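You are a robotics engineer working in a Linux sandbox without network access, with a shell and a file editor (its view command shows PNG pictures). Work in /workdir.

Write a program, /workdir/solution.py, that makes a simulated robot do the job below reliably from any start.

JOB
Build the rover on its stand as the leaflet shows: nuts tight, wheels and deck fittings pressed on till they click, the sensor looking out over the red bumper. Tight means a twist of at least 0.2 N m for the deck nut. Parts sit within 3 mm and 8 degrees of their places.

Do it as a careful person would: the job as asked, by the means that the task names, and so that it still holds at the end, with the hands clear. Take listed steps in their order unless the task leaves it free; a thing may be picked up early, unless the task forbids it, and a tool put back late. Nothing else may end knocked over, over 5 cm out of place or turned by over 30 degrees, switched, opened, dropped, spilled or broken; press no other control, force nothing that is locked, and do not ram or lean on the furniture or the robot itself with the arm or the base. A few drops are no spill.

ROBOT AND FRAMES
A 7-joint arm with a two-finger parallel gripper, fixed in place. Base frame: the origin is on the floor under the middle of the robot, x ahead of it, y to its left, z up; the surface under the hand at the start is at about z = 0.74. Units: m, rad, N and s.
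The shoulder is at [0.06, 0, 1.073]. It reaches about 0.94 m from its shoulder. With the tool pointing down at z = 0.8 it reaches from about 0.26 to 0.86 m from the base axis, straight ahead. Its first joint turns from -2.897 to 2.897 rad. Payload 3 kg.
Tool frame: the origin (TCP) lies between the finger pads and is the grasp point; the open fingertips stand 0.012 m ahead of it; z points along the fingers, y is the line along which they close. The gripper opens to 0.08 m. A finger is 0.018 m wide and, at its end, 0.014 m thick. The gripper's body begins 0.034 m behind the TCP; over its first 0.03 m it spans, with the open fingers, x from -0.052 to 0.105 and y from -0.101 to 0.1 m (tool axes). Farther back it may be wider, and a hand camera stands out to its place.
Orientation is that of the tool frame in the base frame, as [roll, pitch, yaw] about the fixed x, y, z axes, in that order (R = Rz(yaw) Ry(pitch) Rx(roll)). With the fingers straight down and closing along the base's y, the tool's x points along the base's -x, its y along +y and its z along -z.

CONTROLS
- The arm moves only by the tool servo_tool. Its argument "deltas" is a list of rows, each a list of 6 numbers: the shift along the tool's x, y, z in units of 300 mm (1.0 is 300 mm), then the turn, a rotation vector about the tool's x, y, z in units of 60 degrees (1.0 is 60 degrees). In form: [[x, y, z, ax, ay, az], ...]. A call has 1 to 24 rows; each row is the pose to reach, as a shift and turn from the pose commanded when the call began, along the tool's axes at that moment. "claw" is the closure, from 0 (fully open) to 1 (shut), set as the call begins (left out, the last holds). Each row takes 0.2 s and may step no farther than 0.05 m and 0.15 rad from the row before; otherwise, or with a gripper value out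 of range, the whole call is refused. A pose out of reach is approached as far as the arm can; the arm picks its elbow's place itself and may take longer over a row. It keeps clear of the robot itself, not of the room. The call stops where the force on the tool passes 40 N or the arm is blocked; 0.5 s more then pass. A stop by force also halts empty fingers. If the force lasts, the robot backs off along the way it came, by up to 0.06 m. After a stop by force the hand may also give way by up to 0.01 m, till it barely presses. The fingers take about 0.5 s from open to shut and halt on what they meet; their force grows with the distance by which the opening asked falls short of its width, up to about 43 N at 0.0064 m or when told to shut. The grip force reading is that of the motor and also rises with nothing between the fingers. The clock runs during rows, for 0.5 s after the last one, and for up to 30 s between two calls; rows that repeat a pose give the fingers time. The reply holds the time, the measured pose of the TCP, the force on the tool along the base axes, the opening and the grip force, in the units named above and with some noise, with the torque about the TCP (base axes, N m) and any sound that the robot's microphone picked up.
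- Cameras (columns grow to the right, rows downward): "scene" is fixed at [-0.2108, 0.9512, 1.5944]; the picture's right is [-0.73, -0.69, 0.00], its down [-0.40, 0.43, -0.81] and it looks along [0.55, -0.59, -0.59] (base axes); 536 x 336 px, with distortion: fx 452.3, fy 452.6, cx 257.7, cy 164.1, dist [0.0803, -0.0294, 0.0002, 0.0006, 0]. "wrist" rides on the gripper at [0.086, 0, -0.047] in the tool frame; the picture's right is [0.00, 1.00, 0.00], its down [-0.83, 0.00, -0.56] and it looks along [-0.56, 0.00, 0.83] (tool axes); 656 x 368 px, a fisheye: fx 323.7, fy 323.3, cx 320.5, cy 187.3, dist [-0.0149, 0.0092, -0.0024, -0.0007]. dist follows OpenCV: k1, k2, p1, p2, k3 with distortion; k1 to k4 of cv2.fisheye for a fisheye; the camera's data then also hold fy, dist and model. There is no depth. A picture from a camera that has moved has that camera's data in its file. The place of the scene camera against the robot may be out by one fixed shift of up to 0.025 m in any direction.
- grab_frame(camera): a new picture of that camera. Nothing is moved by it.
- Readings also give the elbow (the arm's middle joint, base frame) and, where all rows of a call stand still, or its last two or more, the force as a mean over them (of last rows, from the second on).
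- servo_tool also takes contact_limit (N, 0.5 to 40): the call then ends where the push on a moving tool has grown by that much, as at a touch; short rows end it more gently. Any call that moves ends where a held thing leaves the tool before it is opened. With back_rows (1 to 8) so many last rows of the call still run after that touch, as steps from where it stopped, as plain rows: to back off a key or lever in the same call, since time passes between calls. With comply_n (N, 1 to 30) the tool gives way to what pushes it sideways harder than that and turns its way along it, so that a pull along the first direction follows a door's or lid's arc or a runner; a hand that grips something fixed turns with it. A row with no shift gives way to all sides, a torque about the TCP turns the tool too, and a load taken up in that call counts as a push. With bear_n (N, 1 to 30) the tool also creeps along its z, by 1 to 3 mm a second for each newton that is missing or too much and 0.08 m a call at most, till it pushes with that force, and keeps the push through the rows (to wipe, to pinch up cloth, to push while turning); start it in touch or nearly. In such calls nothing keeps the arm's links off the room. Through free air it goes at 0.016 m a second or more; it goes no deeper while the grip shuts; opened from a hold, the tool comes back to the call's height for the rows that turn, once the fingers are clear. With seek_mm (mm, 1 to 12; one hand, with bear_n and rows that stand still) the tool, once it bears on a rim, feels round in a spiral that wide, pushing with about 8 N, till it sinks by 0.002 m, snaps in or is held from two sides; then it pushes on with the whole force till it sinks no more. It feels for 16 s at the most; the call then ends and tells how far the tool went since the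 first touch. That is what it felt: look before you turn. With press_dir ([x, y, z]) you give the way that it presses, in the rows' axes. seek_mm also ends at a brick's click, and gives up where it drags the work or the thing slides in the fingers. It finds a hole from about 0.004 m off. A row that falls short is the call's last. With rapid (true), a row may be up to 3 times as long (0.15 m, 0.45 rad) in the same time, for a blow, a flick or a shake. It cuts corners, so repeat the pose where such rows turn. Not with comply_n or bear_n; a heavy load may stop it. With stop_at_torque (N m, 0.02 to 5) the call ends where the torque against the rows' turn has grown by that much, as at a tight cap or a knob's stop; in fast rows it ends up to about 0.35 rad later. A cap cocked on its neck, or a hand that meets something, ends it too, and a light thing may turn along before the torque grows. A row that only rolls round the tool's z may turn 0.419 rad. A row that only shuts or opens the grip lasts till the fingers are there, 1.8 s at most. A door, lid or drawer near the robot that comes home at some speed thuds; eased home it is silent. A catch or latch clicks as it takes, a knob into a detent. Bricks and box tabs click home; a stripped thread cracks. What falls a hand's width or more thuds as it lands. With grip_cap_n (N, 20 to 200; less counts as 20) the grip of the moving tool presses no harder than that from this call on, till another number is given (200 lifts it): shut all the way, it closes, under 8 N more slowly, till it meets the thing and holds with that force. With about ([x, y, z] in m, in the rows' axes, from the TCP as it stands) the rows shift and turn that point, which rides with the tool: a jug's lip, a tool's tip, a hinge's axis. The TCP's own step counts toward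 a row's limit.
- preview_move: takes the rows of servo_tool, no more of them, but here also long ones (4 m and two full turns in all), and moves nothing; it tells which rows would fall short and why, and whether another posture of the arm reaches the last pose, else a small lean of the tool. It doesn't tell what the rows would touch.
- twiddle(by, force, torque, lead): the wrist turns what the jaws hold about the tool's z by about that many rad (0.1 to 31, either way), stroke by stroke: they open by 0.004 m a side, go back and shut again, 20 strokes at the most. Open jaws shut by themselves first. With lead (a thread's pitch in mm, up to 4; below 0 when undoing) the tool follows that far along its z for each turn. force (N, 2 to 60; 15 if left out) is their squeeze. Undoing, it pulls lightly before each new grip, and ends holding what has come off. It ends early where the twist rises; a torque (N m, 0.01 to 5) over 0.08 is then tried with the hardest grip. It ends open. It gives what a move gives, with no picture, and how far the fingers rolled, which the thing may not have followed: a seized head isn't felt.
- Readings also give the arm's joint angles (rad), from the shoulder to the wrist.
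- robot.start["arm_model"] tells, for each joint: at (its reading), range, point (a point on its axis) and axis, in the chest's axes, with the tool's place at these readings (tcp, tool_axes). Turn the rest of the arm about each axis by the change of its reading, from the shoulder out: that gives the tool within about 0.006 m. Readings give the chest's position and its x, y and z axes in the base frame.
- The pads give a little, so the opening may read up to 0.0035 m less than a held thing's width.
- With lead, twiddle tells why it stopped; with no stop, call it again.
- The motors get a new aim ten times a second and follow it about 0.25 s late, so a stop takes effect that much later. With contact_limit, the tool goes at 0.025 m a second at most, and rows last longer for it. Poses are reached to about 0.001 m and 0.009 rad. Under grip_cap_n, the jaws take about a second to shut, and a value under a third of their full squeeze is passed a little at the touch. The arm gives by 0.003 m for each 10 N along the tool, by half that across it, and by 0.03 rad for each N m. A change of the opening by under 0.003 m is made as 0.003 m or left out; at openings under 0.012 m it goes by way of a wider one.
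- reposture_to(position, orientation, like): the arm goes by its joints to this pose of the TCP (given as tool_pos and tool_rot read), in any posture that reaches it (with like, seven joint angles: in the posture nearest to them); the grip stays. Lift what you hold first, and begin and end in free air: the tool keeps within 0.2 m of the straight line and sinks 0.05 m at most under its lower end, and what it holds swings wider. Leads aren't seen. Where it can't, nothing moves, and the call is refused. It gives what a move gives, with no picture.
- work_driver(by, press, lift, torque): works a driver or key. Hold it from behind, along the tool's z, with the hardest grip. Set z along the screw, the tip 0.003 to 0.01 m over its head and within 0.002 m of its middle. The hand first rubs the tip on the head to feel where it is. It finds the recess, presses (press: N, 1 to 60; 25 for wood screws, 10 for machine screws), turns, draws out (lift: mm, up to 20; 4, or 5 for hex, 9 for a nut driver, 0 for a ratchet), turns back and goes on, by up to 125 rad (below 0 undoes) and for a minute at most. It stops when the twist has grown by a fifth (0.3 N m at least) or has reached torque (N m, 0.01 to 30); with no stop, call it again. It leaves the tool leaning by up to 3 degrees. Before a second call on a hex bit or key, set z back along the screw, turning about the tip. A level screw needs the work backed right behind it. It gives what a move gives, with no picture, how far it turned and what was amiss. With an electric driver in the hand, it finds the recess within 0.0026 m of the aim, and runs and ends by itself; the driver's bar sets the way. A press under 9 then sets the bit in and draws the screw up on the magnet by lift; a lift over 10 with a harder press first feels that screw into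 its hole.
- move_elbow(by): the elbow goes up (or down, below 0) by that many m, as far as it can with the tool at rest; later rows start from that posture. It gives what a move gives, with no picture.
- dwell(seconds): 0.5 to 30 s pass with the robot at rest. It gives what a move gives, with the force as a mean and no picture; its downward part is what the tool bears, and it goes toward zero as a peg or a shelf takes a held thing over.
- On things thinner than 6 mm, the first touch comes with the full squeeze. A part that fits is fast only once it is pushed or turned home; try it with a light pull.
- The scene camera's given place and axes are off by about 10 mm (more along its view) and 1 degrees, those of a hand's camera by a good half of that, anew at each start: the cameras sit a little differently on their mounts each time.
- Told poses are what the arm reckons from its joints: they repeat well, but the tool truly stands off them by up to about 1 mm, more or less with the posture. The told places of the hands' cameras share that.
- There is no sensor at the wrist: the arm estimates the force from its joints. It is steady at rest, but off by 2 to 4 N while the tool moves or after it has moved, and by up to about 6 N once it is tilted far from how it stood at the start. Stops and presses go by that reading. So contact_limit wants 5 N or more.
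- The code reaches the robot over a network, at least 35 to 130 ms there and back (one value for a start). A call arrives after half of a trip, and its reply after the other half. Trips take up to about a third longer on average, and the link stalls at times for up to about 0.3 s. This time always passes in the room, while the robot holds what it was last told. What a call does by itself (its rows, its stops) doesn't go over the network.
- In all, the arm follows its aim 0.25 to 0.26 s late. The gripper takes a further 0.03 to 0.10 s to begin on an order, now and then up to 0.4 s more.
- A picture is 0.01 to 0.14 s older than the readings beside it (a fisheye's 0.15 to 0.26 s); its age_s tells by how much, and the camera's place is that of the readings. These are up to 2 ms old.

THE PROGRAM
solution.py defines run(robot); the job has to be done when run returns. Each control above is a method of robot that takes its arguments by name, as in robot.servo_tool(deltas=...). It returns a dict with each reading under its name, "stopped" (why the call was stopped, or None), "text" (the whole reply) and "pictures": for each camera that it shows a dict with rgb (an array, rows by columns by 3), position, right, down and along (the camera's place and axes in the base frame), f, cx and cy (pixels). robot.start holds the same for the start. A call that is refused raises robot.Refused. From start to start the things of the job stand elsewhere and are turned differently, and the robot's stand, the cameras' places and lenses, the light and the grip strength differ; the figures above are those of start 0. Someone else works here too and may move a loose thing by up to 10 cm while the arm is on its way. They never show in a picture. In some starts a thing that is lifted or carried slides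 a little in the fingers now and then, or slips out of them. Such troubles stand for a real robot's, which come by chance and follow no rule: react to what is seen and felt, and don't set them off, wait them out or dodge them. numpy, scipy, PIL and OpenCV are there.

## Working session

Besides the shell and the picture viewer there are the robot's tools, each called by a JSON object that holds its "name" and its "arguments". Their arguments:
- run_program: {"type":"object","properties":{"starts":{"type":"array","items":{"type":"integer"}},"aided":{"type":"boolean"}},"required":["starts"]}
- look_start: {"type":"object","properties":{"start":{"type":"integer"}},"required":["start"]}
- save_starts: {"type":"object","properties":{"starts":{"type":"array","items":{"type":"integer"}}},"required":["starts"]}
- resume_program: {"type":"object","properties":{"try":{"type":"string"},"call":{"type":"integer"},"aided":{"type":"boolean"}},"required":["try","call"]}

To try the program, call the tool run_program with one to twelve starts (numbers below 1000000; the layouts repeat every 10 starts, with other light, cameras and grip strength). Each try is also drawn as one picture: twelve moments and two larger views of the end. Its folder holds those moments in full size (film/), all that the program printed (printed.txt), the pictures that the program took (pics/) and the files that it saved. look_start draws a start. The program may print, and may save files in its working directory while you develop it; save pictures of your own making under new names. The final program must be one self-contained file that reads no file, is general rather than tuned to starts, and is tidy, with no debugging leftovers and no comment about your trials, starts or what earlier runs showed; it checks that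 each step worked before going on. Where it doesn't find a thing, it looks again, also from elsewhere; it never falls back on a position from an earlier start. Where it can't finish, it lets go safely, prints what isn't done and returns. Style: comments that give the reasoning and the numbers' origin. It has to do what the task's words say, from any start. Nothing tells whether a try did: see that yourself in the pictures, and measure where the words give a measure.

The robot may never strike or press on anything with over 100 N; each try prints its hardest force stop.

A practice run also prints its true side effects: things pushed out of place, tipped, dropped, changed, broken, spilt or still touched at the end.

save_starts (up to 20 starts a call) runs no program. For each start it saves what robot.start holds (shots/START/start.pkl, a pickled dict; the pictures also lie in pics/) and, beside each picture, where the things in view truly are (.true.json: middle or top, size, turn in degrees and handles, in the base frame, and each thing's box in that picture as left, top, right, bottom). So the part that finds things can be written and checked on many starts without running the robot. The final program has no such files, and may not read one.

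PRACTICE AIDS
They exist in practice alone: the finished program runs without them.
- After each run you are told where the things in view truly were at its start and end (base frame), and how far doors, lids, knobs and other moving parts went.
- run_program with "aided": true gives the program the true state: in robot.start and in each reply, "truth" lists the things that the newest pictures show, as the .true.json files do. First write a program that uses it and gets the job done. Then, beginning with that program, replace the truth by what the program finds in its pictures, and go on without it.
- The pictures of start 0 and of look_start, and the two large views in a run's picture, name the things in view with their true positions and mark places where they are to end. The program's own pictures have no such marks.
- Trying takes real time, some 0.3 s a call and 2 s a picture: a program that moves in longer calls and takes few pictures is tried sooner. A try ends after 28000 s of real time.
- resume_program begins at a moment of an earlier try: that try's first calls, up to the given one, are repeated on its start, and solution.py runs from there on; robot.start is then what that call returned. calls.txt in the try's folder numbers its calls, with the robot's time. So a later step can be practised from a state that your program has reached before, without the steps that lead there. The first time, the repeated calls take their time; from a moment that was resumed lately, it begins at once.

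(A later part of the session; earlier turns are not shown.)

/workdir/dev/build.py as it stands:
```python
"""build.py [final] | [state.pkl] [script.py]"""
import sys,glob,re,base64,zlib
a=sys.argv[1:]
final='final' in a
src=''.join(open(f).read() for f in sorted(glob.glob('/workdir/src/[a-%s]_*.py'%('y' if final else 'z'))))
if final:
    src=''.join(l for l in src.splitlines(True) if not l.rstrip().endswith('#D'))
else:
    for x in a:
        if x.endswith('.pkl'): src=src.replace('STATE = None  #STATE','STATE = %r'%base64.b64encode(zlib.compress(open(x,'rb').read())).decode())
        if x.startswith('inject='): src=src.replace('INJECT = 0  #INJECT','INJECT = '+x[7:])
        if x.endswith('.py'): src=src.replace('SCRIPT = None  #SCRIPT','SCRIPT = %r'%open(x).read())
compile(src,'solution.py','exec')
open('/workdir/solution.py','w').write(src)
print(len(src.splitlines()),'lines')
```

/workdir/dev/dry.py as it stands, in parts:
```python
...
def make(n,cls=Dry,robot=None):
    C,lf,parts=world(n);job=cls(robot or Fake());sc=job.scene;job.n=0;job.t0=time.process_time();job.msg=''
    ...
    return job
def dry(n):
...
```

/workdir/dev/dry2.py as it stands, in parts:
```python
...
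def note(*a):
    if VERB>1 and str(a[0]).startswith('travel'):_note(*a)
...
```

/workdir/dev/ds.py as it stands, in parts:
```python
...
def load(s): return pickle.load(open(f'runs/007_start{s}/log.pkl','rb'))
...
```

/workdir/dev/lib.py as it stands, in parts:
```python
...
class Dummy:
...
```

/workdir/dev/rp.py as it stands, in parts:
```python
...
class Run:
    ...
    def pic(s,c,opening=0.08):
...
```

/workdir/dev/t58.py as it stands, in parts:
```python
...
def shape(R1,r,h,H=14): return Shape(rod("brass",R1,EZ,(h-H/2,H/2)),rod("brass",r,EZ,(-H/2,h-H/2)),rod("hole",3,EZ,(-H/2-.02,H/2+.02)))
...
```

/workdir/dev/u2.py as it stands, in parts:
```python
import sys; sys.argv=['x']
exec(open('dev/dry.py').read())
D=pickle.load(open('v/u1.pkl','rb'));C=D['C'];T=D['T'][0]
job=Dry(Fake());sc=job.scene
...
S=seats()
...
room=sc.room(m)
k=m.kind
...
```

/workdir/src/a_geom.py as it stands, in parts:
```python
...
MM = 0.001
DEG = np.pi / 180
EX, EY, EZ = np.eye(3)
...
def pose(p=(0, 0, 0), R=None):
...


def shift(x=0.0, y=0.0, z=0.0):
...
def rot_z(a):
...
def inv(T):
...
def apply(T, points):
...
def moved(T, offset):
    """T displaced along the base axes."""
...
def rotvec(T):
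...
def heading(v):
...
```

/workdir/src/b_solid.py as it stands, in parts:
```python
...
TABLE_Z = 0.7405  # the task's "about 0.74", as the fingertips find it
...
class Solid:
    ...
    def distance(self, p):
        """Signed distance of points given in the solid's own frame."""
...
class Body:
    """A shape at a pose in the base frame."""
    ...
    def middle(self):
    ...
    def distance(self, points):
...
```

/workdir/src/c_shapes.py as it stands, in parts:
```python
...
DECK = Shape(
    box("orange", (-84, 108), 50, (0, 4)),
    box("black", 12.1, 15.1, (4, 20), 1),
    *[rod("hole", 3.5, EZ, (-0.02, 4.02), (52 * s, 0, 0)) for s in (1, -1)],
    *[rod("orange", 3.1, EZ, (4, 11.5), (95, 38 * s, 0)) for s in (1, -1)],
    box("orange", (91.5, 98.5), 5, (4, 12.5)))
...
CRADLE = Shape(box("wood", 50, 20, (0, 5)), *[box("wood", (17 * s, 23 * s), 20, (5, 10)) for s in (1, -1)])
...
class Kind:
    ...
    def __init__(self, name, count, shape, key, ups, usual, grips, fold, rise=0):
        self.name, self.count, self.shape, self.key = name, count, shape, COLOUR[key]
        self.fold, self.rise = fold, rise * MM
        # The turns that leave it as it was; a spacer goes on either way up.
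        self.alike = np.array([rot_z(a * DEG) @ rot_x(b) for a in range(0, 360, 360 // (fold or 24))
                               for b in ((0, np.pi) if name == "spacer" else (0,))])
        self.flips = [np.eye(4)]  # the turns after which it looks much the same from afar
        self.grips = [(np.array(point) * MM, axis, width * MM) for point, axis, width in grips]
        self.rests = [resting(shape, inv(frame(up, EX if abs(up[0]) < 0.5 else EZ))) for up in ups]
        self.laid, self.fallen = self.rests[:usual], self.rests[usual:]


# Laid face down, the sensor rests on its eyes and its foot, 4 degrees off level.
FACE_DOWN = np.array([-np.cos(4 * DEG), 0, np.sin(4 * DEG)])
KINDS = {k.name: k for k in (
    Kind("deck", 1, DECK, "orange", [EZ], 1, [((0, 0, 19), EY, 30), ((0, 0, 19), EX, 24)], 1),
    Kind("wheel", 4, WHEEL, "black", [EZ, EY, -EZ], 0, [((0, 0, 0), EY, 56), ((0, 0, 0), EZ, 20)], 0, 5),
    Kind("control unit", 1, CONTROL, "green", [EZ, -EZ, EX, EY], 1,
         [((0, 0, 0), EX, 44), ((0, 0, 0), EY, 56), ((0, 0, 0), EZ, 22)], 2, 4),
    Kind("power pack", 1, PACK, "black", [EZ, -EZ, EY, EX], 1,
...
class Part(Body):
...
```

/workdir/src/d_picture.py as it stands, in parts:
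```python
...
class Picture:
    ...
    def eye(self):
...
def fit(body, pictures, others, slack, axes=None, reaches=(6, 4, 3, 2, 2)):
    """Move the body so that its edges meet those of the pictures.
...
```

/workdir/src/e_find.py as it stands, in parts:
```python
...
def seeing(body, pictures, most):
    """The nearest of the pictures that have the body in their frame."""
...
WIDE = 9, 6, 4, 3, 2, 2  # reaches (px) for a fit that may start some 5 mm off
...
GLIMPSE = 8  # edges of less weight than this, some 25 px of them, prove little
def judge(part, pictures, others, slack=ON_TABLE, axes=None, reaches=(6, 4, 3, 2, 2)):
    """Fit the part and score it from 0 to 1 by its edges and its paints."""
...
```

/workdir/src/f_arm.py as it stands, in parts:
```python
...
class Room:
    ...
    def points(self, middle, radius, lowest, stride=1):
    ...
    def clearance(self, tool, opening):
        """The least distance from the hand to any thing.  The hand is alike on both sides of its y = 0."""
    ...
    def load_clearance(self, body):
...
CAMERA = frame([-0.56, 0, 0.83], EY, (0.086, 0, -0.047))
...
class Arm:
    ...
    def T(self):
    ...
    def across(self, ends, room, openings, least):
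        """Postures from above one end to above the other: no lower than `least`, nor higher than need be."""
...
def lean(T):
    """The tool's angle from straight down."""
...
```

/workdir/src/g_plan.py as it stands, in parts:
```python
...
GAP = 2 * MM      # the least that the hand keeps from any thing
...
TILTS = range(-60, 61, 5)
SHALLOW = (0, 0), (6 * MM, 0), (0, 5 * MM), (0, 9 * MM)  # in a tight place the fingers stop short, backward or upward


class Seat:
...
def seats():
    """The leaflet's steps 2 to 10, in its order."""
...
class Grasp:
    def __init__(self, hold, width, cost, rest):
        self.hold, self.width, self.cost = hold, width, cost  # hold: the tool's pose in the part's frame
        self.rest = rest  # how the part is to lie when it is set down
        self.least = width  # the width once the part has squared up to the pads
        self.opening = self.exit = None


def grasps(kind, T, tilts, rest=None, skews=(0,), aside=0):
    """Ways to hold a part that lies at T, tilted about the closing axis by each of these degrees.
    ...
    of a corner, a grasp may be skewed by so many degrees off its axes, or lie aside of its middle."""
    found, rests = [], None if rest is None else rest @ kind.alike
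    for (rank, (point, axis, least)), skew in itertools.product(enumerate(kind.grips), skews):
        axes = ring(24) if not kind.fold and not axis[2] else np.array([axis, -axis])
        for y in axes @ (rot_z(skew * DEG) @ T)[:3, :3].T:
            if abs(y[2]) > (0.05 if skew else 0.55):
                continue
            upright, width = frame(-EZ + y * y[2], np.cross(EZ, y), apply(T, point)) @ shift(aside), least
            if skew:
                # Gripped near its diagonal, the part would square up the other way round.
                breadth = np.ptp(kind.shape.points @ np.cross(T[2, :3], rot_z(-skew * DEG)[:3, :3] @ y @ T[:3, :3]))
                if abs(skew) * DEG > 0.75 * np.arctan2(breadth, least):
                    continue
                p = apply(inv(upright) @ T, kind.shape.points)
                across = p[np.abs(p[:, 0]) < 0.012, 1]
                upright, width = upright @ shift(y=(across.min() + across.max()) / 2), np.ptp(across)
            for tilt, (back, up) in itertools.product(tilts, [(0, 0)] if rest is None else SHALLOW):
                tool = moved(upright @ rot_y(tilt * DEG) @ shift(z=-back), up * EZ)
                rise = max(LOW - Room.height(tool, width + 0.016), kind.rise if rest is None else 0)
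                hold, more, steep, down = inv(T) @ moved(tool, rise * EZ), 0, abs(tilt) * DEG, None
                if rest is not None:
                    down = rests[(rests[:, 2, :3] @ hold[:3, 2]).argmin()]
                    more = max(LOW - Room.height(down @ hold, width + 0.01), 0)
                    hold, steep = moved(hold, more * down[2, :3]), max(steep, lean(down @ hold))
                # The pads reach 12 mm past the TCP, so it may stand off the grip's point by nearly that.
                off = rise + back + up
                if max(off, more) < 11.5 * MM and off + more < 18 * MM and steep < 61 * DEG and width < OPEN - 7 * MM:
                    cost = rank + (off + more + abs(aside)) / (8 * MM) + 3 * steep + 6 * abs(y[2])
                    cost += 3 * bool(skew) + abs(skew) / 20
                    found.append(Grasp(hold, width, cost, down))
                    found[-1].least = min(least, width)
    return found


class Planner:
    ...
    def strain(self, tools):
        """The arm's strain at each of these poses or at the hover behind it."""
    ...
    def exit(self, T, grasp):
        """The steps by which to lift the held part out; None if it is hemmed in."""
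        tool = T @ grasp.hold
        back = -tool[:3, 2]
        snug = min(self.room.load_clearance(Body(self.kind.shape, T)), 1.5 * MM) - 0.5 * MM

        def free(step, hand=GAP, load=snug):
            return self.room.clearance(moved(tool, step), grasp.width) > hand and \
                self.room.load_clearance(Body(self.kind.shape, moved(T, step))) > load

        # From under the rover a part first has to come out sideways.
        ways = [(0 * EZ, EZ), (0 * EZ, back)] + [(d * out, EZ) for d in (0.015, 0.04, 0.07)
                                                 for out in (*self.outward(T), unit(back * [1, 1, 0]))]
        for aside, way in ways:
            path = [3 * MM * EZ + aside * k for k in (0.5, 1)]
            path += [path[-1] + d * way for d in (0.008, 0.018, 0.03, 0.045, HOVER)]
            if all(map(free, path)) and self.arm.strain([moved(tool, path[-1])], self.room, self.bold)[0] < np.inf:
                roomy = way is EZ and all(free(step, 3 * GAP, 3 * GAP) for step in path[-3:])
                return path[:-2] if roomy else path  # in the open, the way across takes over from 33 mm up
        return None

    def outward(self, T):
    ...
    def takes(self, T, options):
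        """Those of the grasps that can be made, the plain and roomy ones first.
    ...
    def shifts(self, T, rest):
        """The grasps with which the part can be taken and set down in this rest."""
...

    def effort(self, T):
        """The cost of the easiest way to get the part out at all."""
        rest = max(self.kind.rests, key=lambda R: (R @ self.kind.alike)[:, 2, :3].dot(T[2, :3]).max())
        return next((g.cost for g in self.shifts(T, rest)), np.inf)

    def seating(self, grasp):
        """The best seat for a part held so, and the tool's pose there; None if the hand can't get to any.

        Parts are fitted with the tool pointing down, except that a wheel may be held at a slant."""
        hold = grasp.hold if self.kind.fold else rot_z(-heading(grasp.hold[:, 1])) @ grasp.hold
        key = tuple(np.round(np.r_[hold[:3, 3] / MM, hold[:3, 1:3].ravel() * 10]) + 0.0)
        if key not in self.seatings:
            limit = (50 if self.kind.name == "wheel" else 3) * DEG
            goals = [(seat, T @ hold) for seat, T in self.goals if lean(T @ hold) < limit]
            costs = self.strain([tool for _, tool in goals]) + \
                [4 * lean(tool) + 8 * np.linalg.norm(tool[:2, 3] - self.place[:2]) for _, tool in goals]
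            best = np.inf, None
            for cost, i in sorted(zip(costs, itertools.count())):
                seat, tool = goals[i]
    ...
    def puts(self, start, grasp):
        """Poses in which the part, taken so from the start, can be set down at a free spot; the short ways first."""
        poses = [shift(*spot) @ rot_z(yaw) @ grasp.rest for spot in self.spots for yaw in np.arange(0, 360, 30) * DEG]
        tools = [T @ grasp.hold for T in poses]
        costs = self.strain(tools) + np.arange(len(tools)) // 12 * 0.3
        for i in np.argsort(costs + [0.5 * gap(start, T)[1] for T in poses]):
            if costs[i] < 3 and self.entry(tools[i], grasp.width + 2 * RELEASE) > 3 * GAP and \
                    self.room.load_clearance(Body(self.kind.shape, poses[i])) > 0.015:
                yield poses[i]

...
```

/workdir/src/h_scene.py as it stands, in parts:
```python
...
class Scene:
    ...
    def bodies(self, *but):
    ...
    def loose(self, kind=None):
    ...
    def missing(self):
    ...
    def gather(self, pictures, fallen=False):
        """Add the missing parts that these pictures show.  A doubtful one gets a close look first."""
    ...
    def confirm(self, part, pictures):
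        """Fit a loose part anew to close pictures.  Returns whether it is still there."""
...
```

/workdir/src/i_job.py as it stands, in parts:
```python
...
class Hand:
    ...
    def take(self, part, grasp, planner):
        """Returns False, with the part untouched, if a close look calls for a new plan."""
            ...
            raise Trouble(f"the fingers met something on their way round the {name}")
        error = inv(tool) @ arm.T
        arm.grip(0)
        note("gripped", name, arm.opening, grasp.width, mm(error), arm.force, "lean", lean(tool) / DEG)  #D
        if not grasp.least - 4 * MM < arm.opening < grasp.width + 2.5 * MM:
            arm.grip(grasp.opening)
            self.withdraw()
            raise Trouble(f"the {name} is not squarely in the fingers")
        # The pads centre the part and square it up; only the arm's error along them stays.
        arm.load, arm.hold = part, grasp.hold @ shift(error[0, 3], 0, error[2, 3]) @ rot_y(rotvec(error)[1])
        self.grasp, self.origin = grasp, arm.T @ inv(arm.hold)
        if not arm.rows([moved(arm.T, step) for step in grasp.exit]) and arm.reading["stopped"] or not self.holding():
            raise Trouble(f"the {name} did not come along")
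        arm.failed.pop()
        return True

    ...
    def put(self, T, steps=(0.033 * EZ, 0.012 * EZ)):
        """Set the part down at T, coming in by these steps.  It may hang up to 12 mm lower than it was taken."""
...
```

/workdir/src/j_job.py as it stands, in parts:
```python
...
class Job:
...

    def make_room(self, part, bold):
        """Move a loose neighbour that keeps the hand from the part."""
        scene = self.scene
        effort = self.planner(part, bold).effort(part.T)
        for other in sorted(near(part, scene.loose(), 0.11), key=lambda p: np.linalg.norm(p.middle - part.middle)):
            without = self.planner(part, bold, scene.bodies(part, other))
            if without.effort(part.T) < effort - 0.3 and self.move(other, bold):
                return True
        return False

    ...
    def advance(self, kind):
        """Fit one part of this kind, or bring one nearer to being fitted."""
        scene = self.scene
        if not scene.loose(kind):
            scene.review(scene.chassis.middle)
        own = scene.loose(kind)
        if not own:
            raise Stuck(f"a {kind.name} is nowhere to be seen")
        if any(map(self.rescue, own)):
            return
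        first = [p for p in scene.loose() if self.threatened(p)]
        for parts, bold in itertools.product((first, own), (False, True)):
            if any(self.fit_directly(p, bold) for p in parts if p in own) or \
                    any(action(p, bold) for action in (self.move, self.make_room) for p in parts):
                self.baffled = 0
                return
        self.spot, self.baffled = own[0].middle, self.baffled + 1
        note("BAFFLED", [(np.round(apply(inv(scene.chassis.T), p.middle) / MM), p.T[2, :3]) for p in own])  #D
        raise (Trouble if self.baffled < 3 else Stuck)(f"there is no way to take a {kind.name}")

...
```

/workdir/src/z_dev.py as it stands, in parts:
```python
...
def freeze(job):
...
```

```bash
cd /workdir && python3 - <<'E'
for s in ('60898','60010'):
    L=[l.split() for l in open(f'runs/028_start{s}/calls.txt')]
    out=[];t0=0
    for l in L:
        t=float(l[1]);out.append(f"{l[0]}{'P' if l[3]=='grab_frame' else 'T' if l[3]=='twiddle' else ''}:{t-t0:.1f}");t0=t
    last=max(i for i,l in enumerate(L) if l[3]=='twiddle')
    print(s,' '.join(out[last:]));print()
E
```

```text
60898 204T:46.9 205:1.6 206:1.1 207:1.0 208:1.3 209:1.4 210:1.0 211:1.4 212P:0.8 213P:1.0 214:2.0 215P:0.8 216:5.6 217P:0.8 218:3.5 219:1.6 220:1.6 221:3.1 222P:0.8 223:1.4 224:2.6 225:0.8 226:1.8 227:1.4 228:3.5 229P:0.9 230:4.2 231P:0.9 232:3.7 233:1.6 234:1.6 235:4.8 236P:0.8 237:1.3 238:2.7 239:0.8 240:1.0 241:1.5 242:3.2 243P:0.9 244:3.1 245P:0.9 246:3.8 247:1.5 248:1.6 249:3.6 250P:0.8 251:1.3 252:2.6 253:0.8 254:1.0 255:1.4 256:3.8 257P:0.8 258:3.9 259P:0.8 260:3.9 261:1.5 262:1.6 263:5.0 264P:0.8 265:1.2 266:2.6 267:0.9 268:1.3 269:1.6 270:3.5 271P:0.9 272:4.7 273P:0.8 274:3.6 275:1.5 276:1.7 277:7.5 278P:0.9 279:1.2 280:2.2 281:18.2 282:0.8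 283:1.0 284:0.8 285:6.3 286:2.2 287:1.2 288:0.8 289:1.0 290:1.4 291:3.4 292P:0.8 293:2.8 294P:0.9 295:4.3 296P:0.8 297:6.6 298P:0.9 299:3.4 300:1.5 301:1.6 302:7.9 303P:0.8 304:1.2 305:1.7 306:5.7 307:1.0 308:1.4 309:11.4 310P:0.8 311:3.6 312:1.0 313:1.6 314:5.3 315:4.0 316:1.7 317:1.9 318:0.9 319:1.0 320:1.4 321:9.3 322:1.6 323P:0.8 324:3.5 325:1.1 326:1.6 327:5.6 328:1.7 329:1.9 330:0.9 331:1.0 332:1.4 333:6.5 334P:0.8 335:3.4 336:1.0 337:1.7 338:4.1 339P:0.8 340:1.2 341:1.5 342:13.1 343:1.0 344:0.8 345:3.6 346:2.2 347:1.3 348:0.9 349:1.0 350:1.4 351:2.1 352P:0.8 353:2.6 354P:0.8 355:4.1 356P:0.8 357:8.0 358P:0.8 359:2.8 360P:0.9 361:2.7 362P:0.8 363:4.3 364P:0.8 365:7.5 366P:0.8 367:3.4 368:1.0 369:1.7 370:4.2 371P:0.8 372:1.3 373:2.3 374:8.7 375:1.0 376:1.5 377:9.4 378P:0.8 379:3.4 380:1.0 381:1.6 382:3.9 383:1.6 384:1.9 385:0.9 386:0.8 387:1.4 388:5.9 389P:0.8 390:3.7 391:1.1 392:1.6 393:6.2 394:1.7 395:2.0 396:0.8 397:1.0 398:1.4 399:7.2 400P:0.8 401:3.6 402:1.0 403:1.6 404:5.5 405P:0.9 406:1.3 407:2.1 408:3.8 409:1.3 410:1.4 411:6.1 412P:0.8 413:3.4 414:2.3 415:1.6 416:4.2 417:1.7 418:2.0 419:0.8 420:1.0 421:1.4 422:4.4 423P:0.9 424:1.5 425P:0.8 426:2.3 427P:1.0 428:4.4 429P:0.8 430:5.9 431:4.0 432P:0.9 433:3.4 434:1.5 435:1.6 436:6.4 437P:0.8 438:1.2 439:2.0 440:4.5 441:1.0 442:1.4 443:5.2 444:1.4 445P:0.8

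60010 227T:67.1 228:1.6 229:0.9 230:1.0 231:1.1 232:1.0 233:0.9 234:1.4 235P:0.8 236P:0.9 237:2.7 238P:0.8 239:3.8 240P:0.8 241:3.6 242:1.0 243:1.6 244:3.9 245P:1.0 246:1.2 247:2.6 248:1.3 249:1.4 250:2.7 251P:0.8 252:4.0 253P:0.7 254:3.4 255:1.0 256:1.5 257:4.1 258P:0.7 259:1.4 260:2.4 261:1.0 262:1.3 263:3.0 264P:0.7 265:4.8 266P:0.7 267:3.4 268:1.5 269:1.5 270:4.0 271P:0.8 272:1.3 273:2.6 274:0.8 275:0.9 276:1.4 277:2.6 278P:0.8 279:4.7 280P:0.8 281:3.4 282:1.5 283:1.6 284:4.3 285P:0.7 286:1.2 287:2.9 288:1.7 289:1.3 290:2.9 291P:0.7 292:5.6 293P:0.7 294:3.6 295:1.5 296:2.0 297:2.9 298:1.6 299:1.9 300:0.8 301:0.8 302:1.3 303:3.1 304P:0.7 305:3.4 306:1.4 307:1.6 308:5.2 309P:0.7 310:1.3 311:2.1 312:2.5 313:0.9 314:1.4 315:8.1 316P:0.7 317:3.5 318:1.0 319:1.6 320:4.2 321:1.6 322:1.8 323:0.8 324:0.8 325:1.5 326:6.9 327:1.6 328P:0.7 329:3.6 330:0.9 331:1.6 332:5.5 333:3.8 334:1.6 335:1.9 336:0.7 337:1.0 338:1.4 339:7.6 340:1.5 341P:0.8 342:3.5 343:1.4 344:1.5 345:7.2 346P:0.8 347:1.1 348:2.2 349:1.9 350:1.3 351:1.4 352:13.3 353P:0.8 354:3.6 355:0.9 356:1.6 357:16.0 358:0.7 359:6.6 360:4.5 361:4.6 362:1.6 363:6.0 364:4.6 365:3.7 366:6.6 367:3.5 368:0.7 369:18.0 370:4.6 371:4.6 372:4.5 373:4.7 374:4.6 375:4.8 376:3.5 377:2.2 378:1.2 379:0.8 380:0.9 381:1.4 382:7.7 383P:0.7 384:6.1 385:0.9 386P:0.8 387:5.5 388:3.6 389P:0.8 390:14.9 391:4.2 392P:0.8 393:3.4 394:0.9 395:1.6 396:11.0 397:1.6 398:1.8 399:0.8 400:1.0 401:1.3 402:8.9 403:1.8 404P:0.7 405:3.7 406:1.0 407:1.5 408:5.2 409:1.6 410:2.1 411:0.9 412:0.8 413:1.4 414:6.2 415P:0.8 416:3.5 417:1.0 418:1.5 419:11.8 420P:0.8 421:1.2 422:2.2 423:1.6 424:1.3 425:1.3 426:5.6 427P:0.8 428:3.3 429:1.5 430:1.5 431:6.9 432:1.6 433:1.9 434:0.7 435:1.0 436:1.4 437:5.1 438P:0.7 439:3.6 440:1.5 441:1.5 442:8.0 443P:0.8 444:1.2 445:1.7 446:2.9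 447:0.9 448:1.4 449:5.1 450:1.0 451P:0.8
```

```bash
cd /workdir && export OMP_NUM_THREADS=1; cat > dev/u5.py <<'E'
exec(open('dev/rp.py').read())
name=sys.argv[1]
r=Run(name)
C=r.chassis.T
print('chassis',C[:3,3],heading(C[:,0])/DEG, 'mount rot',rotvec(r.mount)/MM)
S=seats()
parts=[Part(z.kind,C@z.T) for st in S[:6] for z in st]
deck=[p for p in parts if p.kind.name=='deck'][0]
ims=[]
for c,k in [a.split(':') for a in sys.argv[2:]]:
    kind={'c':'control unit','b':'beacon','s':'sensor','-':None}[k]
    p=r.pic(int(c),{'c':.044,'b':.016,'s':.046,'-':.08}[k])
    tool=p.told@inv(CAMERA)
    b=Body(DECK,deck.T)
    sh,w=fit(b,[p],[q for q in parts if q is not deck],np.r_[[2*MM]*2,0.01*MM,1e-5,1e-5,2*DEG],reaches=WIDE)
    print(c,kind,'deck',round(sh,2),round(w),mm(inv(deck.T)@b.T),'tool in deck',mm(inv(b.T)@tool))
    im=p.rgb[:,60:596]*120; ims.append(np.clip(im,0,255).astype(np.uint8))
while len(ims)%3: ims.append(0*ims[0])
cv2.imwrite('v/a.png',np.vstack([np.hstack(ims[k:k+3]) for k in range(0,len(ims),3)])[...,::-1])
E
timeout 400 python3 dev/u5.py 028_start60898 271:- 273:- 278:c 298:- 303:c 334:- 339:b 371:b 437:s
```

```text
mount [-1.315 -2.267  5.413] 0.8877356179412189
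chassis [0.406 0.521 0.794] -135.0236960264245 mount rot [ -1.992   5.106 -14.914]
271 None deck 0.93 246 [0.26 0.47 0.  ] [ 0.    0.   -0.66] tool in deck [ 10.72   0.58 124.82] [-178.69  -12.52  -13.66]
273 None deck 0.82 13 [-0.01 -1.62  0.  ] [0.   0.   0.17] tool in deck [161.   108.27   6.01] [131.63 122.24  -0.31]
278 control unit deck 0.68 150 [0.59 0.57 0.  ] [ 0.   -0.   -1.24] tool in deck [-0.75 -1.87 61.19] [179.93   1.03   0.14]
298 None deck 0.06 9 [-0.    0.08 -0.  ] [-0.   -0.   -0.03] tool in deck [160.09 108.41   5.  ] [131.18 123.05  -0.19]
303 control unit deck 0.22 151 [ 3.63 -0.12  0.  ] [ 0.    0.   -1.51] tool in deck [-5.61 -0.23 60.8 ] [-179.91   -0.55    0.18]
334 None deck 0.0 0 [0. 0. 0.] [0. 0. 0.] tool in deck [138.22 146.     4.96] [165.88  68.68  -0.18]
339 beacon deck 0.29 255 [-0.16 -1.42  0.  ] [ 0.   -0.   -1.57] tool in deck [95.08 38.82 54.01] [126.45 127.5   -0.19]
371 beacon deck 0.43 255 [-0.01 -0.36  0.  ] [-0.    0.   -0.14] tool in deck [95.48 36.07 54.58] [126.95 126.95  -1.11]
437 sensor deck 0.6 159 [0.09 0.82 0.  ] [-0.   -0.   -0.02] tool in deck [91.37 -1.87 78.74] [  0.7  179.92   0.1 ]
```

View /workdir/v/a.png

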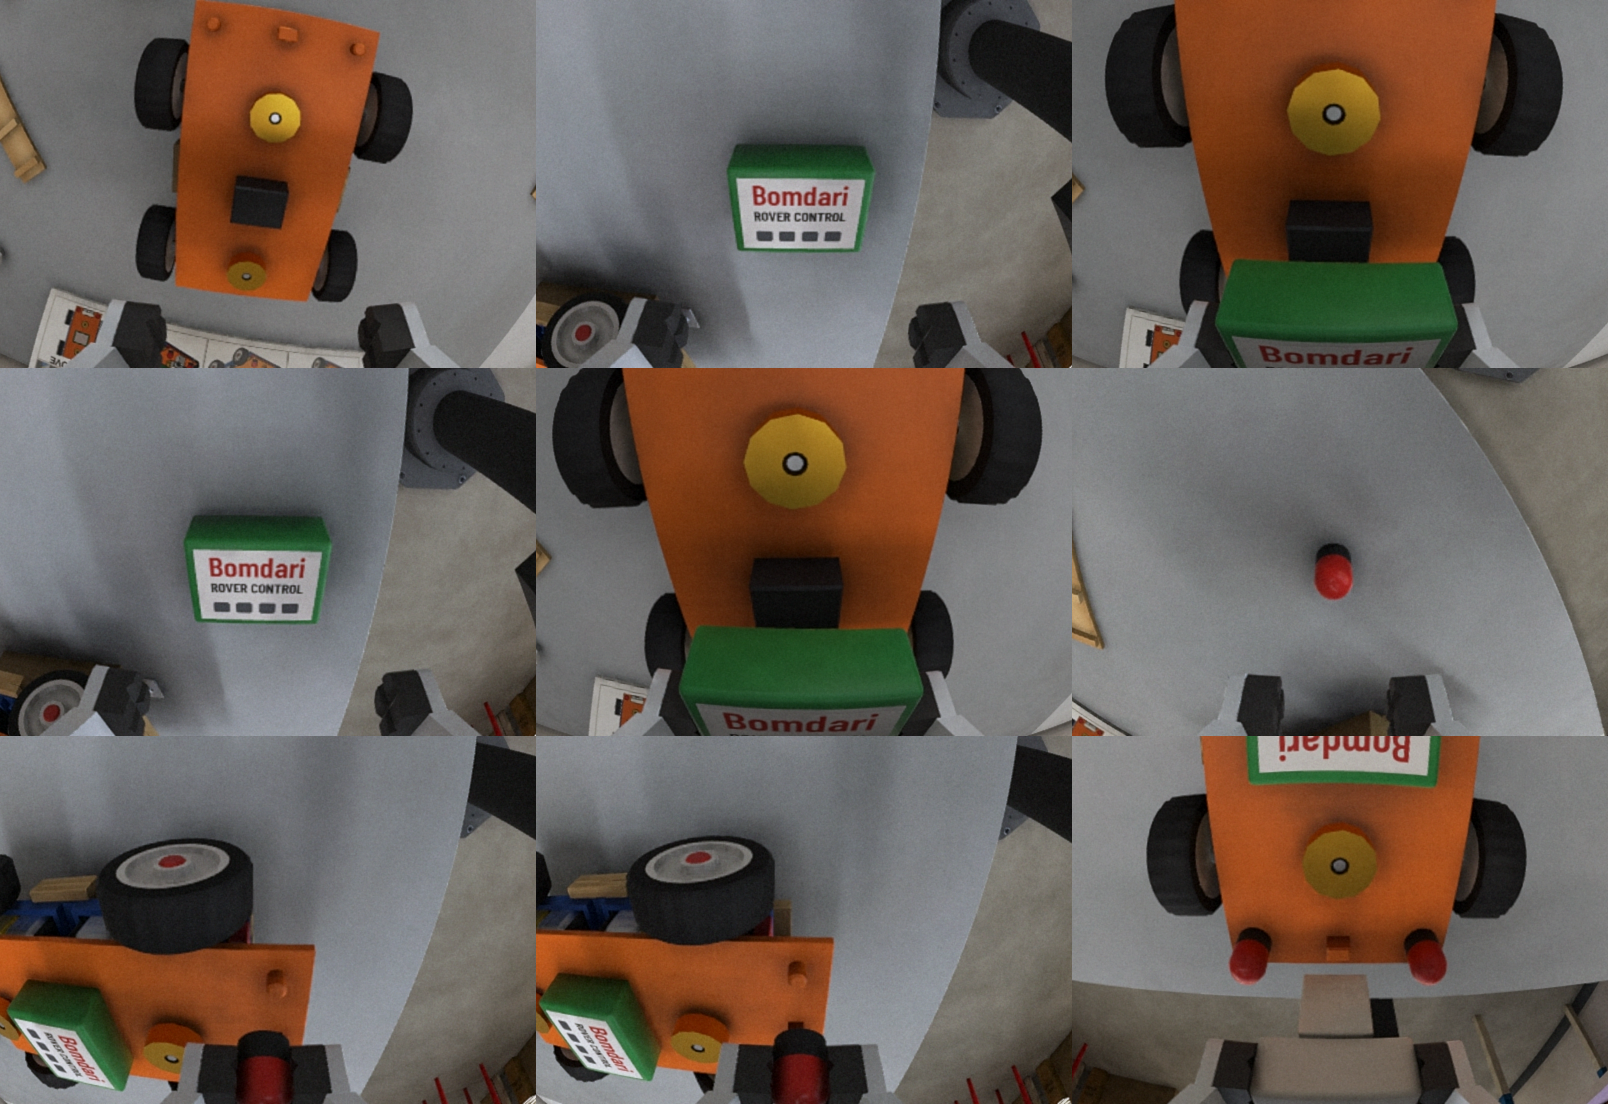

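```bash
cd /workdir && rm -rf src_bak10 && cp -r src src_bak10 && python3 - <<'E'
import re
f='src/g_plan.py';s=open(f).read()
def rep(a,b):
    global s
    assert s.count(a)==1,(s.count(a),a)
    s=s.replace(a,b)
rep('''in a tight place the fingers stop short, backward or upward
''','''in a tight place the fingers stop short, backward or upward
PAD = np.array([(x, 0, z) for x in (-6.5, -3, 0, 3, 6.5) for z in (-4, 0, 4, 7, 9.5)]) * MM  # 2.5 mm in from its edges
''')
rep('''        self.least = width  # the width once the part has squared up to the pads
''','''        self.square, self.least = hold, width  # the same two once the part has squared up to the pads
''')
rep('''                upright, width = upright @ shift(y=(across.min() + across.max()) / 2), np.ptp(across)
''','''                upright, width = upright @ shift(y=(across.min() + across.max()) / 2), np.ptp(across)
                squared = upright @ rot_z(-skew * DEG) @ inv(upright) @ T
                squared = moved(squared, y * (y @ (upright[:3, 3] - apply(squared, point))))
''')
rep('''                    found[-1].least = min(least, width)
''','''                    if skew:
                        found[-1].square, found[-1].least = inv(squared) @ T @ hold, min(least, width)
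''')
rep('''        snug = min(self.room.load_clearance(Body(self.kind.shape, T)), 1.5 * MM) - 0.5 * MM

        def free(step, hand=GAP, load=snug):
            return self.room.clearance(moved(tool, step), grasp.width) > hand and \\
                self.room.load_clearance(Body(self.kind.shape, moved(T, step))) > load

        # From under the rover a part first has to come out sideways.
''','''        snug = min(self.room.load_clearance(Body(self.kind.shape, T)), 1.5 * MM) - 0.5 * MM
        poses = [T] if grasp.square is grasp.hold else [T, tool @ inv(grasp.square)]

        def free(step, hand=GAP, load=snug):
            return self.room.clearance(moved(tool, step), grasp.width) > hand and \\
                all(self.room.load_clearance(Body(self.kind.shape, moved(P, step))) > load for P in poses)

        # From under the rover a part first has to come out sideways, and if it can, with room to spare:
        # the rover is so light that what catches its edge lifts it off the stand unfelt.
        beside, tight = np.linalg.norm((T - self.chassis)[:2, 3]) < 0.17 and T[2, 3] < self.chassis[2, 3], None
''')
rep('''                roomy = way is EZ and all(free(step, 3 * GAP, 3 * GAP) for step in path[-3:])
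                return path[:-2] if roomy else path  # in the open, the way across takes over from 33 mm up
        return None
''','''                if all(free(step, 3 * GAP, 3 * GAP) for step in path[-3:]):
                    return path[:-2] if way is EZ else path  # in the open, the way across takes over from 33 mm up
                if not beside:
                    return path
                tight = tight or path
        return tight
''')
rep('''    def effort(self, T):
        """The cost of the easiest way to get the part out at all."""
        rest = max(self.kind.rests, key=lambda R: (R @ self.kind.alike)[:, 2, :3].dot(T[2, :3]).max())
        return next((g.cost for g in self.shifts(T, rest)), np.inf)
''','''    def effort(self, T):
        """The cost of the easiest way to get the part out with a full grasp."""
        return next((g.cost for g in self.shifts(T, self.kind.rest(T))), np.inf)

    def pinches(self, T):
        """Grasps with the fingertips on its near side alone, for a part that lies deep under the rover."""
        kind, body = self.kind, Body(self.kind.shape, np.eye(4))
        skews = range(-40, 41, 10) if kind.fold or abs(T[2, 2]) < 0.5 else (0,)

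        def bites(grasp):
            """Whether the pads face each other where the part is within 2 mm of its full width."""
            depths = [body.distance(apply(grasp.square, PAD + s * (grasp.least / 2 - MM) * EY)) for s in (1, -1)]
            return np.maximum(*depths).min() < 0

        for short in np.array([0, 4, 8, 12, 16, 22]) * MM:
            options = [g for s in (1, -1) for g in grasps(kind, T, range(0, 61 * s, 5 * s), kind.rest(T), skews, -s * short)]
            yield from self.takes(T, list(filter(bites, options)))
''')
rep('''        tools = [T @ grasp.hold for T in poses]
        costs = self.strain(tools) + np.arange''','''        tools = [T @ grasp.square for T in poses]
        costs = self.strain(tools) + np.arange''')
open(f,'w').write(s)

f='src/c_shapes.py';s=open(f).read()
rep('''        self.laid, self.fallen = self.rests[:usual], self.rests[usual:]
''','''        self.laid, self.fallen = self.rests[:usual], self.rests[usual:]

    def rest(self, T):
        """The way of lying on the table that is most like T."""
        return max(self.rests, key=lambda R: (R @ self.alike)[:, 2, :3].dot(T[2, :3]).max())
''')
open(f,'w').write(s)

f='src/i_job.py';s=open(f).read()
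rep('''        # The pads centre the part and square it up; only the arm's error along them stays.
        arm.load, arm.hold = part, grasp.hold @ shift(''','''        # The pads centre the part and, unless it jams, square it up; only the arm's error along them stays.
        hold = grasp.square if arm.opening < (grasp.least + grasp.width) / 2 else grasp.hold
        arm.load, arm.hold = part, hold @ shift(''')
open(f,'w').write(s)

f='src/j_job.py';s=open(f).read()
rep('''    def make_room(self, part, bold):''','''    def pull_out(self, part):
        """Bring a part that no full grasp gets at into the open, by the fingertips."""
        planner = self.planner(part, True)
        for grasp in itertools.islice(planner.pinches(part.T), 10):
            for place in planner.puts(part.T, grasp):
                note("PULL", part.kind.name, part.middle, "cost", grasp.cost, "to", place[:3, 3])  #D
                if self.hand.take(part, grasp, planner):
                    self.hand.put(place)
                return True
        return False

    def make_room(self, part, bold):''')
rep('''        self.spot, self.baffled = own[0].middle, self.baffled + 1
''','''        if self.baffled and any(map(self.pull_out, own)):  # only after a second look
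            return
        self.spot, self.baffled = own[0].middle, self.baffled + 1
''')
open(f,'w').write(s)
E
cat >> dev/u2.py <<'E'
sc.table=cv2.convexHull(apply(C,np.array([[x,y,0] for x in (-.15,.18) for y in (-.4,.4)]))[:,:2].astype(np.float32))
pl=job.planner(m,True)
t=time.process_time()
for g in itertools.islice(pl.pinches(T),5):
    tool=T@g.hold
    print('pinch',round(time.process_time()-t,1),g.cost,g.width,g.least,g.opening,lean(tool)/DEG,apply(inv(C),tool[:3,3])/MM,(inv(C)@tool)[:3,1],np.array(g.exit)@C[:3,:3]/MM)
    print('  square',mm(inv(T)@tool@inv(g.square)), 'axis in tool',inv(g.square)[:3,:3][1], 'put',next(pl.puts(T,g),None) is not None)
E
export OMP_NUM_THREADS=1; timeout 400 python3 dev/u2.py | tail -42
```

```text
1216
0.3 0.06379361819465804 55.00000003226678 [  1.141 -48.841 -35.511] [ 0.995  0.101 -0.   ] [-0.083  0.815 -0.574] 2.9999188084088884
0.2 0.06379361819465804 50.000000038667196 [  1.109 -48.524 -37.685] [ 0.995  0.101 -0.   ] [-0.078  0.762 -0.643] 2.999985892668688
0.0 0.019 35.00000003127373 [ -1.334 -43.293 -37.302] [-0.245 -0.969 -0.   ] [-0.556  0.141 -0.819] 0.09411598008698084
0.0 0.019 35.00000003127373 [  2.003 -44.136 -37.302] [-0.245 -0.969 -0.   ] [-0.556  0.141 -0.819] 2.465728440359509
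0.0 0.019 35.00000003127373 [ -1.334 -43.293 -37.302] [-0.245 -0.969 -0.   ] [-0.556  0.141 -0.819] 0.09411598008698084
0.0 0.019 35.00000003127373 [ -1.334 -43.293 -33.894] [-0.245 -0.969 -0.   ] [-0.556  0.141 -0.819] 1.2818862228095151
0.0 0.019 30.000000037928626 [ -1.334 -43.293 -37.401] [-0.245 -0.969 -0.   ] [-0.485  0.123 -0.866] 0.0
0.0 0.019 30.000000037928626 [  1.575 -44.028 -37.401] [-0.245 -0.969 -0.   ] [-0.485  0.123 -0.866] 2.3403371328216123
0.0 0.019 30.000000037928626 [ -1.334 -43.293 -37.401] [-0.245 -0.969 -0.   ] [-0.485  0.123 -0.866] 0.0
0.0 0.019 30.000000037928626 [ -1.334 -43.293 -33.894] [-0.245 -0.969 -0.   ] [-0.485  0.123 -0.866] 0.5681018367787364
pinch 9.2 11.489616296536635 0.06371476720724213 0.062 0.07471476720724213 50.00000003866719 [  0.159 -52.457 -37.686] [ 0.997 -0.073 -0.   ] [[ -0. -20.   3.]
 [ -0. -40.   3.]
 [ -0. -40.  11.]
 [ -0. -40.  21.]
 [ -0. -40.  33.]]
  square [-0.3   0.06 -0.  ] [ -0.  -0. -10.] axis in tool [ 1.  0. -0.] put True
pinch 9.7 11.935235077906068 0.06371476720724213 0.062 0.07971476720724213 55.00000003226678 [  0.136 -52.774 -35.511] [ 0.997 -0.073 -0.   ] [[ -0. -20.   3.]
 [ -0. -40.   3.]
 [ -0. -40.  11.]
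 [ -0. -40.  21.]
 [ -0. -40.  33.]]
  square [-0.3   0.06 -0.  ] [ -0.  -0. -10.] axis in tool [ 1.  0. -0.] put True
pinch 10.2 12.494700688609663 0.06379361819465804 0.062 0.07479361819465803 50.000000038667196 [  1.514 -52.503 -37.685] [ 0.995  0.101 -0.   ] [[ -0. -20.   3.]
 [ -0. -40.   3.]
 [ -0. -40.  11.]
 [ -0. -40.  21.]
 [ -0. -40.  33.]]
  square [-0.39  0.24 -0.  ] [ -0.  -0. -20.] axis in tool [ 1.  0. -0.] put True
pinch 10.7 13.029361369700215 0.06379361819465804 0.062 0.07479361819465803 55.00000003226678 [  1.546 -52.82  -35.511] [ 0.995  0.101 -0.   ] [[ -0. -20.   3.]
 [ -0. -40.   3.]
 [ -0. -40.  11.]
 [ -0. -40.  21.]
 [ -0. -40.  33.]]
  square [-0.39  0.24 -0.  ] [ -0.  -0. -20.] axis in tool [ 1.  0. -0.] put True
pinch 15.1 11.210494836084072 0.06371476720724213 0.062 0.07971476720724213 50.00000003866719 [ -0.133 -56.446 -37.686] [ 0.997 -0.073 -0.   ] [[ -0. -20.   3.]
 [ -0. -40.   3.]
 [ -0. -40.  11.]
 [ -0. -40.  21.]
 [ -0. -40.  33.]]
  square [-0.29  0.12 -0.  ] [ -0.  -0. -10.] axis in tool [ 1.  0. -0.] put True
```

```bash
cd /workdir && export OMP_NUM_THREADS=1; cat > dev/u6.py <<'E'
exec(open('dev/rp.py').read())
r=Run('028_start60232')
START=pickle.load(open('shots/60232/start.pkl','rb'))
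d=Dummy(); d.start=START
job=Job(d); sc=job.scene; job.arm.mount=r.mount
DEV['model']={k:START[k] for k in ("arm_model", "chest position", "chest axes")}
sc.chassis=r.chassis; sc.fixed=r.fixed; sc.leaflet=r.leaflet
Scene.look=lambda *a,**k:None
sc.gather(r.P)
for wheel in sc.loose(KINDS["wheel"]):
    sc.fixed.append(Body(CRADLE, shift(*wheel.T[:2, 3], TABLE_Z) @ rot_z(heading(wheel.T[:, 2]) + np.pi / 2)))
sc.table = cv2.convexHull(np.vstack([b.points[:, :2] for b in sc.bodies()]).astype(np.float32))
C=r.chassis.T
sc.parts=[p for p in sc.parts if p.kind.name not in('motor','power pack')]
late=[r.pic(c) for c in (132,134,136,138,141,144,146,148,150)]
for z in job.steps[0]+job.steps[1]:
    p=Part(z.kind,C@z.T); s=judge(p,late[:3],sc.fixed); print(z.kind.name,z.T[:2,3],s,p.share)
    if p.share>0.5: p.T=C@z.T;p.fitted=True;z.part=p;sc.parts.append(p)
for p in sc.loose():
    v=seeing(p,late,3)
    ok=sc.confirm(p,v) if v else None
    print(p.kind.name,np.round(apply(inv(C),p.middle)/MM),ok)
    if ok is False and p.weight>GLIMPSE: sc.parts.remove(p)
print(sc.missing())
S=freeze(job);S['calls']=131
pickle.dump(S,open('v/st60232.pkl','wb'))
E
ls shots | tr '\n' ' '; sed -n 120,134p runs/028_start60232/calls.txt
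```

```text
0 1 10 11 12 13 14 15 16 17 18 19 2 20 21 22 23 24 25 26 27 28 29 3 30 31 31222 31888 32 33 34 35 36 37 38 39 4 5 6 7 8 9 120 278.1 s servo_tool
121 279.5 s servo_tool
122 283.5 s servo_tool
123 284.2 s grab_frame
124 287.8 s servo_tool
125 288.8 s servo_tool
126 290.4 s servo_tool
127 294.1 s servo_tool
128 294.9 s servo_tool
129 295.9 s servo_tool
130 297.3 s servo_tool
131 298.4 s servo_tool
132 299.1 s grab_frame
133 301.7 s servo_tool
134 302.5 s grab_frame
```

{"name": "save_starts", "arguments": {"starts": [60232]}}

```text
shots/60232: start.pkl, pics/000_scene.true.json, pics/000_wrist.true.json
```

```bash
cd /workdir && export OMP_NUM_THREADS=1; timeout 500 python3 dev/u6.py 2>&1 | grep -v "confirm\|gather" | cut -c1-200
```

```text
mount [ 1.177  2.796 -7.37 ] 0.8999303958298269
power pack [0. 0.] 0.6758140218636142 0.8871855236305176
motor [0.039 0.04 ] 0.3903946926597383 0.8114987380962962
motor [ 0.039 -0.04 ] 0.4982599789683735 0.8066087546214595
motor [-0.039  0.04 ] 0.0 0.10587865051738364
motor [-0.039 -0.04 ] 0.34208806660664753 0.7337703143081444
deck [-15. 153. -44.] True
wheel [-38. 329. -21.] True
wheel [ 112. -377.  -21.] True
wheel [ 51. 287. -21.] True
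wheel [  14. -354.  -21.] True
control unit [135. 140. -43.] True
nut [208. 189. -47.] True
nut [-220.  355.  -47.] True
beacon [136. 339. -46.] True
beacon [-107.   49.  -46.] False
sensor [134. 227. -43.] True
spacer [-125. -102.  -42.] True
spacer [ 150. -243.  -43.] True
{<__main__.Kind object at 0x7f577089cb00>: 1, <__main__.Kind object at 0x7f57705886b0>: 1}
```

```bash
cd /workdir && echo 'job.do(job.steps[1])' > dev/s_m.py && python3 dev/build.py v/st60232.pkl dev/s_m.py; cat > dev/mc1.py <<'E'
# parts dropped against the pedestal at the stage at which they are fitted: which planner gets at them?
import sys; ARGS=sys.argv[1:]; sys.argv=['x']
exec(open('dev/dry.py').read())
def note(*a): pass
for n in map(int,ARGS):
    rng=np.random.default_rng(n);job=make(n%10);sc=job.scene;C=sc.chassis.T
    i=rng.choice([0,1,1,1,2,2,4,4,6,7,7,8]);kind=job.steps[i][0].kind
    for z in [z for st in job.steps[:i] for z in st]+job.steps[i][1:]:
        p=sc.loose(z.kind)[0];p.T=C@z.T;p.fitted=True;z.part=p
    m=sc.loose(kind)[0]
    while True:
        T=pose([*apply(C,[rng.uniform(-.11,.12),rng.uniform(-.07,.07),0])[:2],0])@rot_z(rng.uniform(0,7))@kind.rests[rng.integers(len(kind.rests))]
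        P=apply(T,kind.shape.points)
        if min(b.distance(P).min() for b in sc.bodies(m))>0 and sc.fixed[1].distance(P).min()<0.012: break
    m.T=T;t=time.process_time();res='none'
    if job.planner(m).effort(T)<np.inf: res='plain'
    elif job.planner(m,True).effort(T)<np.inf: res='bold'
    else:
        pl=job.planner(m,True);g=next(pl.pinches(T),None)
        if g: res=f'pinch lean {lean(T@g.hold)/DEG:.0f} w {g.width/MM:.0f} put {next(pl.puts(T,g),None) is not None}'
    print(n,kind.name,np.round(apply(inv(C),m.middle)[:2]/MM),np.round((inv(C)@T)[:3,2],1),'r',round(np.hypot(*m.middle[:2]),2),res,round(time.process_time()-t),flush=True)
E
export OMP_NUM_THREADS=1; (timeout 1500 nice python3 dev/mc1.py $(seq 1000 1059) > v/mc1.txt 2>&1 &)
```

```text
2508 lines
```

{"name": "resume_program", "arguments": {"try": "028_start60232", "call": 131}}

```text
start 60232: the program ran to its end; ended at 3029 s after 1427 calls; force stops 0; side effects: none; picture: runs/032_start60232/film.png
truly, at the start (base frame, m): power pack middle [0.13, 0.767, 0.749], turned -38.0 degrees; drive motor middle [0.263, 0.573, 0.751], turned 67.0 degrees; drive motor middle [0.142, 0.53, 0.751], turned -139.0 degrees; drive motor middle [0.231, 0.338, 0.751], turned 8.0 degrees; drive motor middle [0.191, 0.452, 0.751], turned -120.0 degrees; rover deck middle [0.455, 0.351, 0.75], turned -51.0 degrees; spacer middle [0.352, 0.61, 0.751], turned 51.0 degrees; spacer middle [0.058, 0.515, 0.751], turned 60.0 degrees; rover wheel middle [-0.009, 0.636, 0.773], turned 32.0 degrees; rover wheel middle [0.501, 0.211, 0.773], turned 19.0 degrees; rover wheel middle [0.076, 0.688, 0.773], turned 32.0 degrees; rover wheel middle [0.596, 0.244, 0.773], turned 19.0 degrees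; deck nut middle [0.743, 0.354, 0.747], turned -77.0 degrees; beacon light middle [0.447, 0.49, 0.748], turned 56.0 degrees; deck nut middle [0.322, 0.169, 0.747], turned -85.0 degrees; beacon light middle [0.477, 0.115, 0.748], turned -139.0 degrees
truly, at the end (base frame, m): power pack middle [0.336, 0.449, 0.803], turned 135.0 degrees; drive motor middle [0.275, 0.455, 0.805], turned 45.0 degrees; drive motor middle [0.33, 0.51, 0.805], turned -136.0 degrees; drive motor middle [0.343, 0.388, 0.805], turned 45.0 degrees; drive motor middle [0.3, 0.487, 0.751], turned -150.0 degrees; rover deck middle [0.455, 0.351, 0.75], turned -51.0 degrees; spacer middle [0.352, 0.61, 0.751], turned 51.0 degrees; spacer middle [0.058, 0.515, 0.751], turned 60.0 degrees; rover wheel middle [-0.009, 0.636, 0.773], turned 32.0 degrees; rover wheel middle [0.501, 0.211, 0.773], turned 19.0 degrees; rover wheel middle [0.076, 0.688, 0.773], turned 32.0 degrees; rover wheel middle [0.596, 0.244, 0.773], turned 19.0 degrees; deck nut middle [0.743, 0.354, 0.747], turned -77.0 degrees; beacon light middle [0.535, 0.506, 0.748], turned -52.0 degrees; deck nut middle [0.322, 0.169, 0.747], turned -85.0 degrees; beacon light middle [0.477, 0.115, 0.748], turned -139.0 degrees
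inds no way to get there.
Trying again, because the arm finds no way to get there.
Trying again, because the arm finds no way to get there.
Trying again, because the arm finds no way to get there.
Trying again, because the arm finds no way to get there.
Trying again, because the arm finds no way to get there.
Trying again, because the arm finds no way to get there.
Trying again, because the arm finds no way to get there.
Trying again, because the arm finds no way to get there.
Trying again, because the arm finds no way to get there.
Trying again, because the arm finds no way to get there.
Trying again, because the arm finds no way to get there.
Trying again, because the arm finds no way to get there.
Trying again, because the arm finds no way to get there.
Trying again, because the arm finds no way to get there.
Trying again, because the arm finds no way to get there.
Trying again, because the arm finds no way to get there.
Trying again, because the arm finds no way to get there.
Trying again, because the arm finds no way to get there.
Trying again, because the arm finds no way to get there.
Trying again, because the arm finds no way to get there.
Trying again, because the arm finds no way to get there.
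Trying again, because the arm finds no way to get there.
Trying again, because the arm finds no way to get there.
Trying again, because the arm finds no way to get there.
Trying again, because the arm finds no way to get there.
Trying again, because the arm finds no way to get there.
Trying again, because the arm finds no way to get there.
Trying again, because the arm finds no way to get there.
Trying again, because the arm finds no way to get there.
Trying again, because the arm finds no way to get there.
Trying again, because the arm finds no way to get there.
Trying again, because the arm finds no way to get there.
Trying again, because the arm finds no way to get there.
Trying again, because the arm finds no way to get there.
Trying again, because the arm finds no way to get there.
Trying again, because the arm finds no way to get there.
Traceback (most recent call last):
  File "solution.py", line 2482, in run
    exec(SCRIPT, {**globals(), "job": job, "arm": job.arm, "scene": job.scene})
    ~~~~^^^^^^^^^^^^^^^^^^^^^^^^^^^^^^^^^^^^^^^^^^^^^^^^^^^^^^^^^^^^^^^^^^^^^^^
  File "<string>", line 1, in <module>
  File "solution.py", line 2320, in do
    raise Stuck(f"a {step[0].kind.name} could not be fitted")
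<run_path>.Stuck: a motor could not be fitted
```

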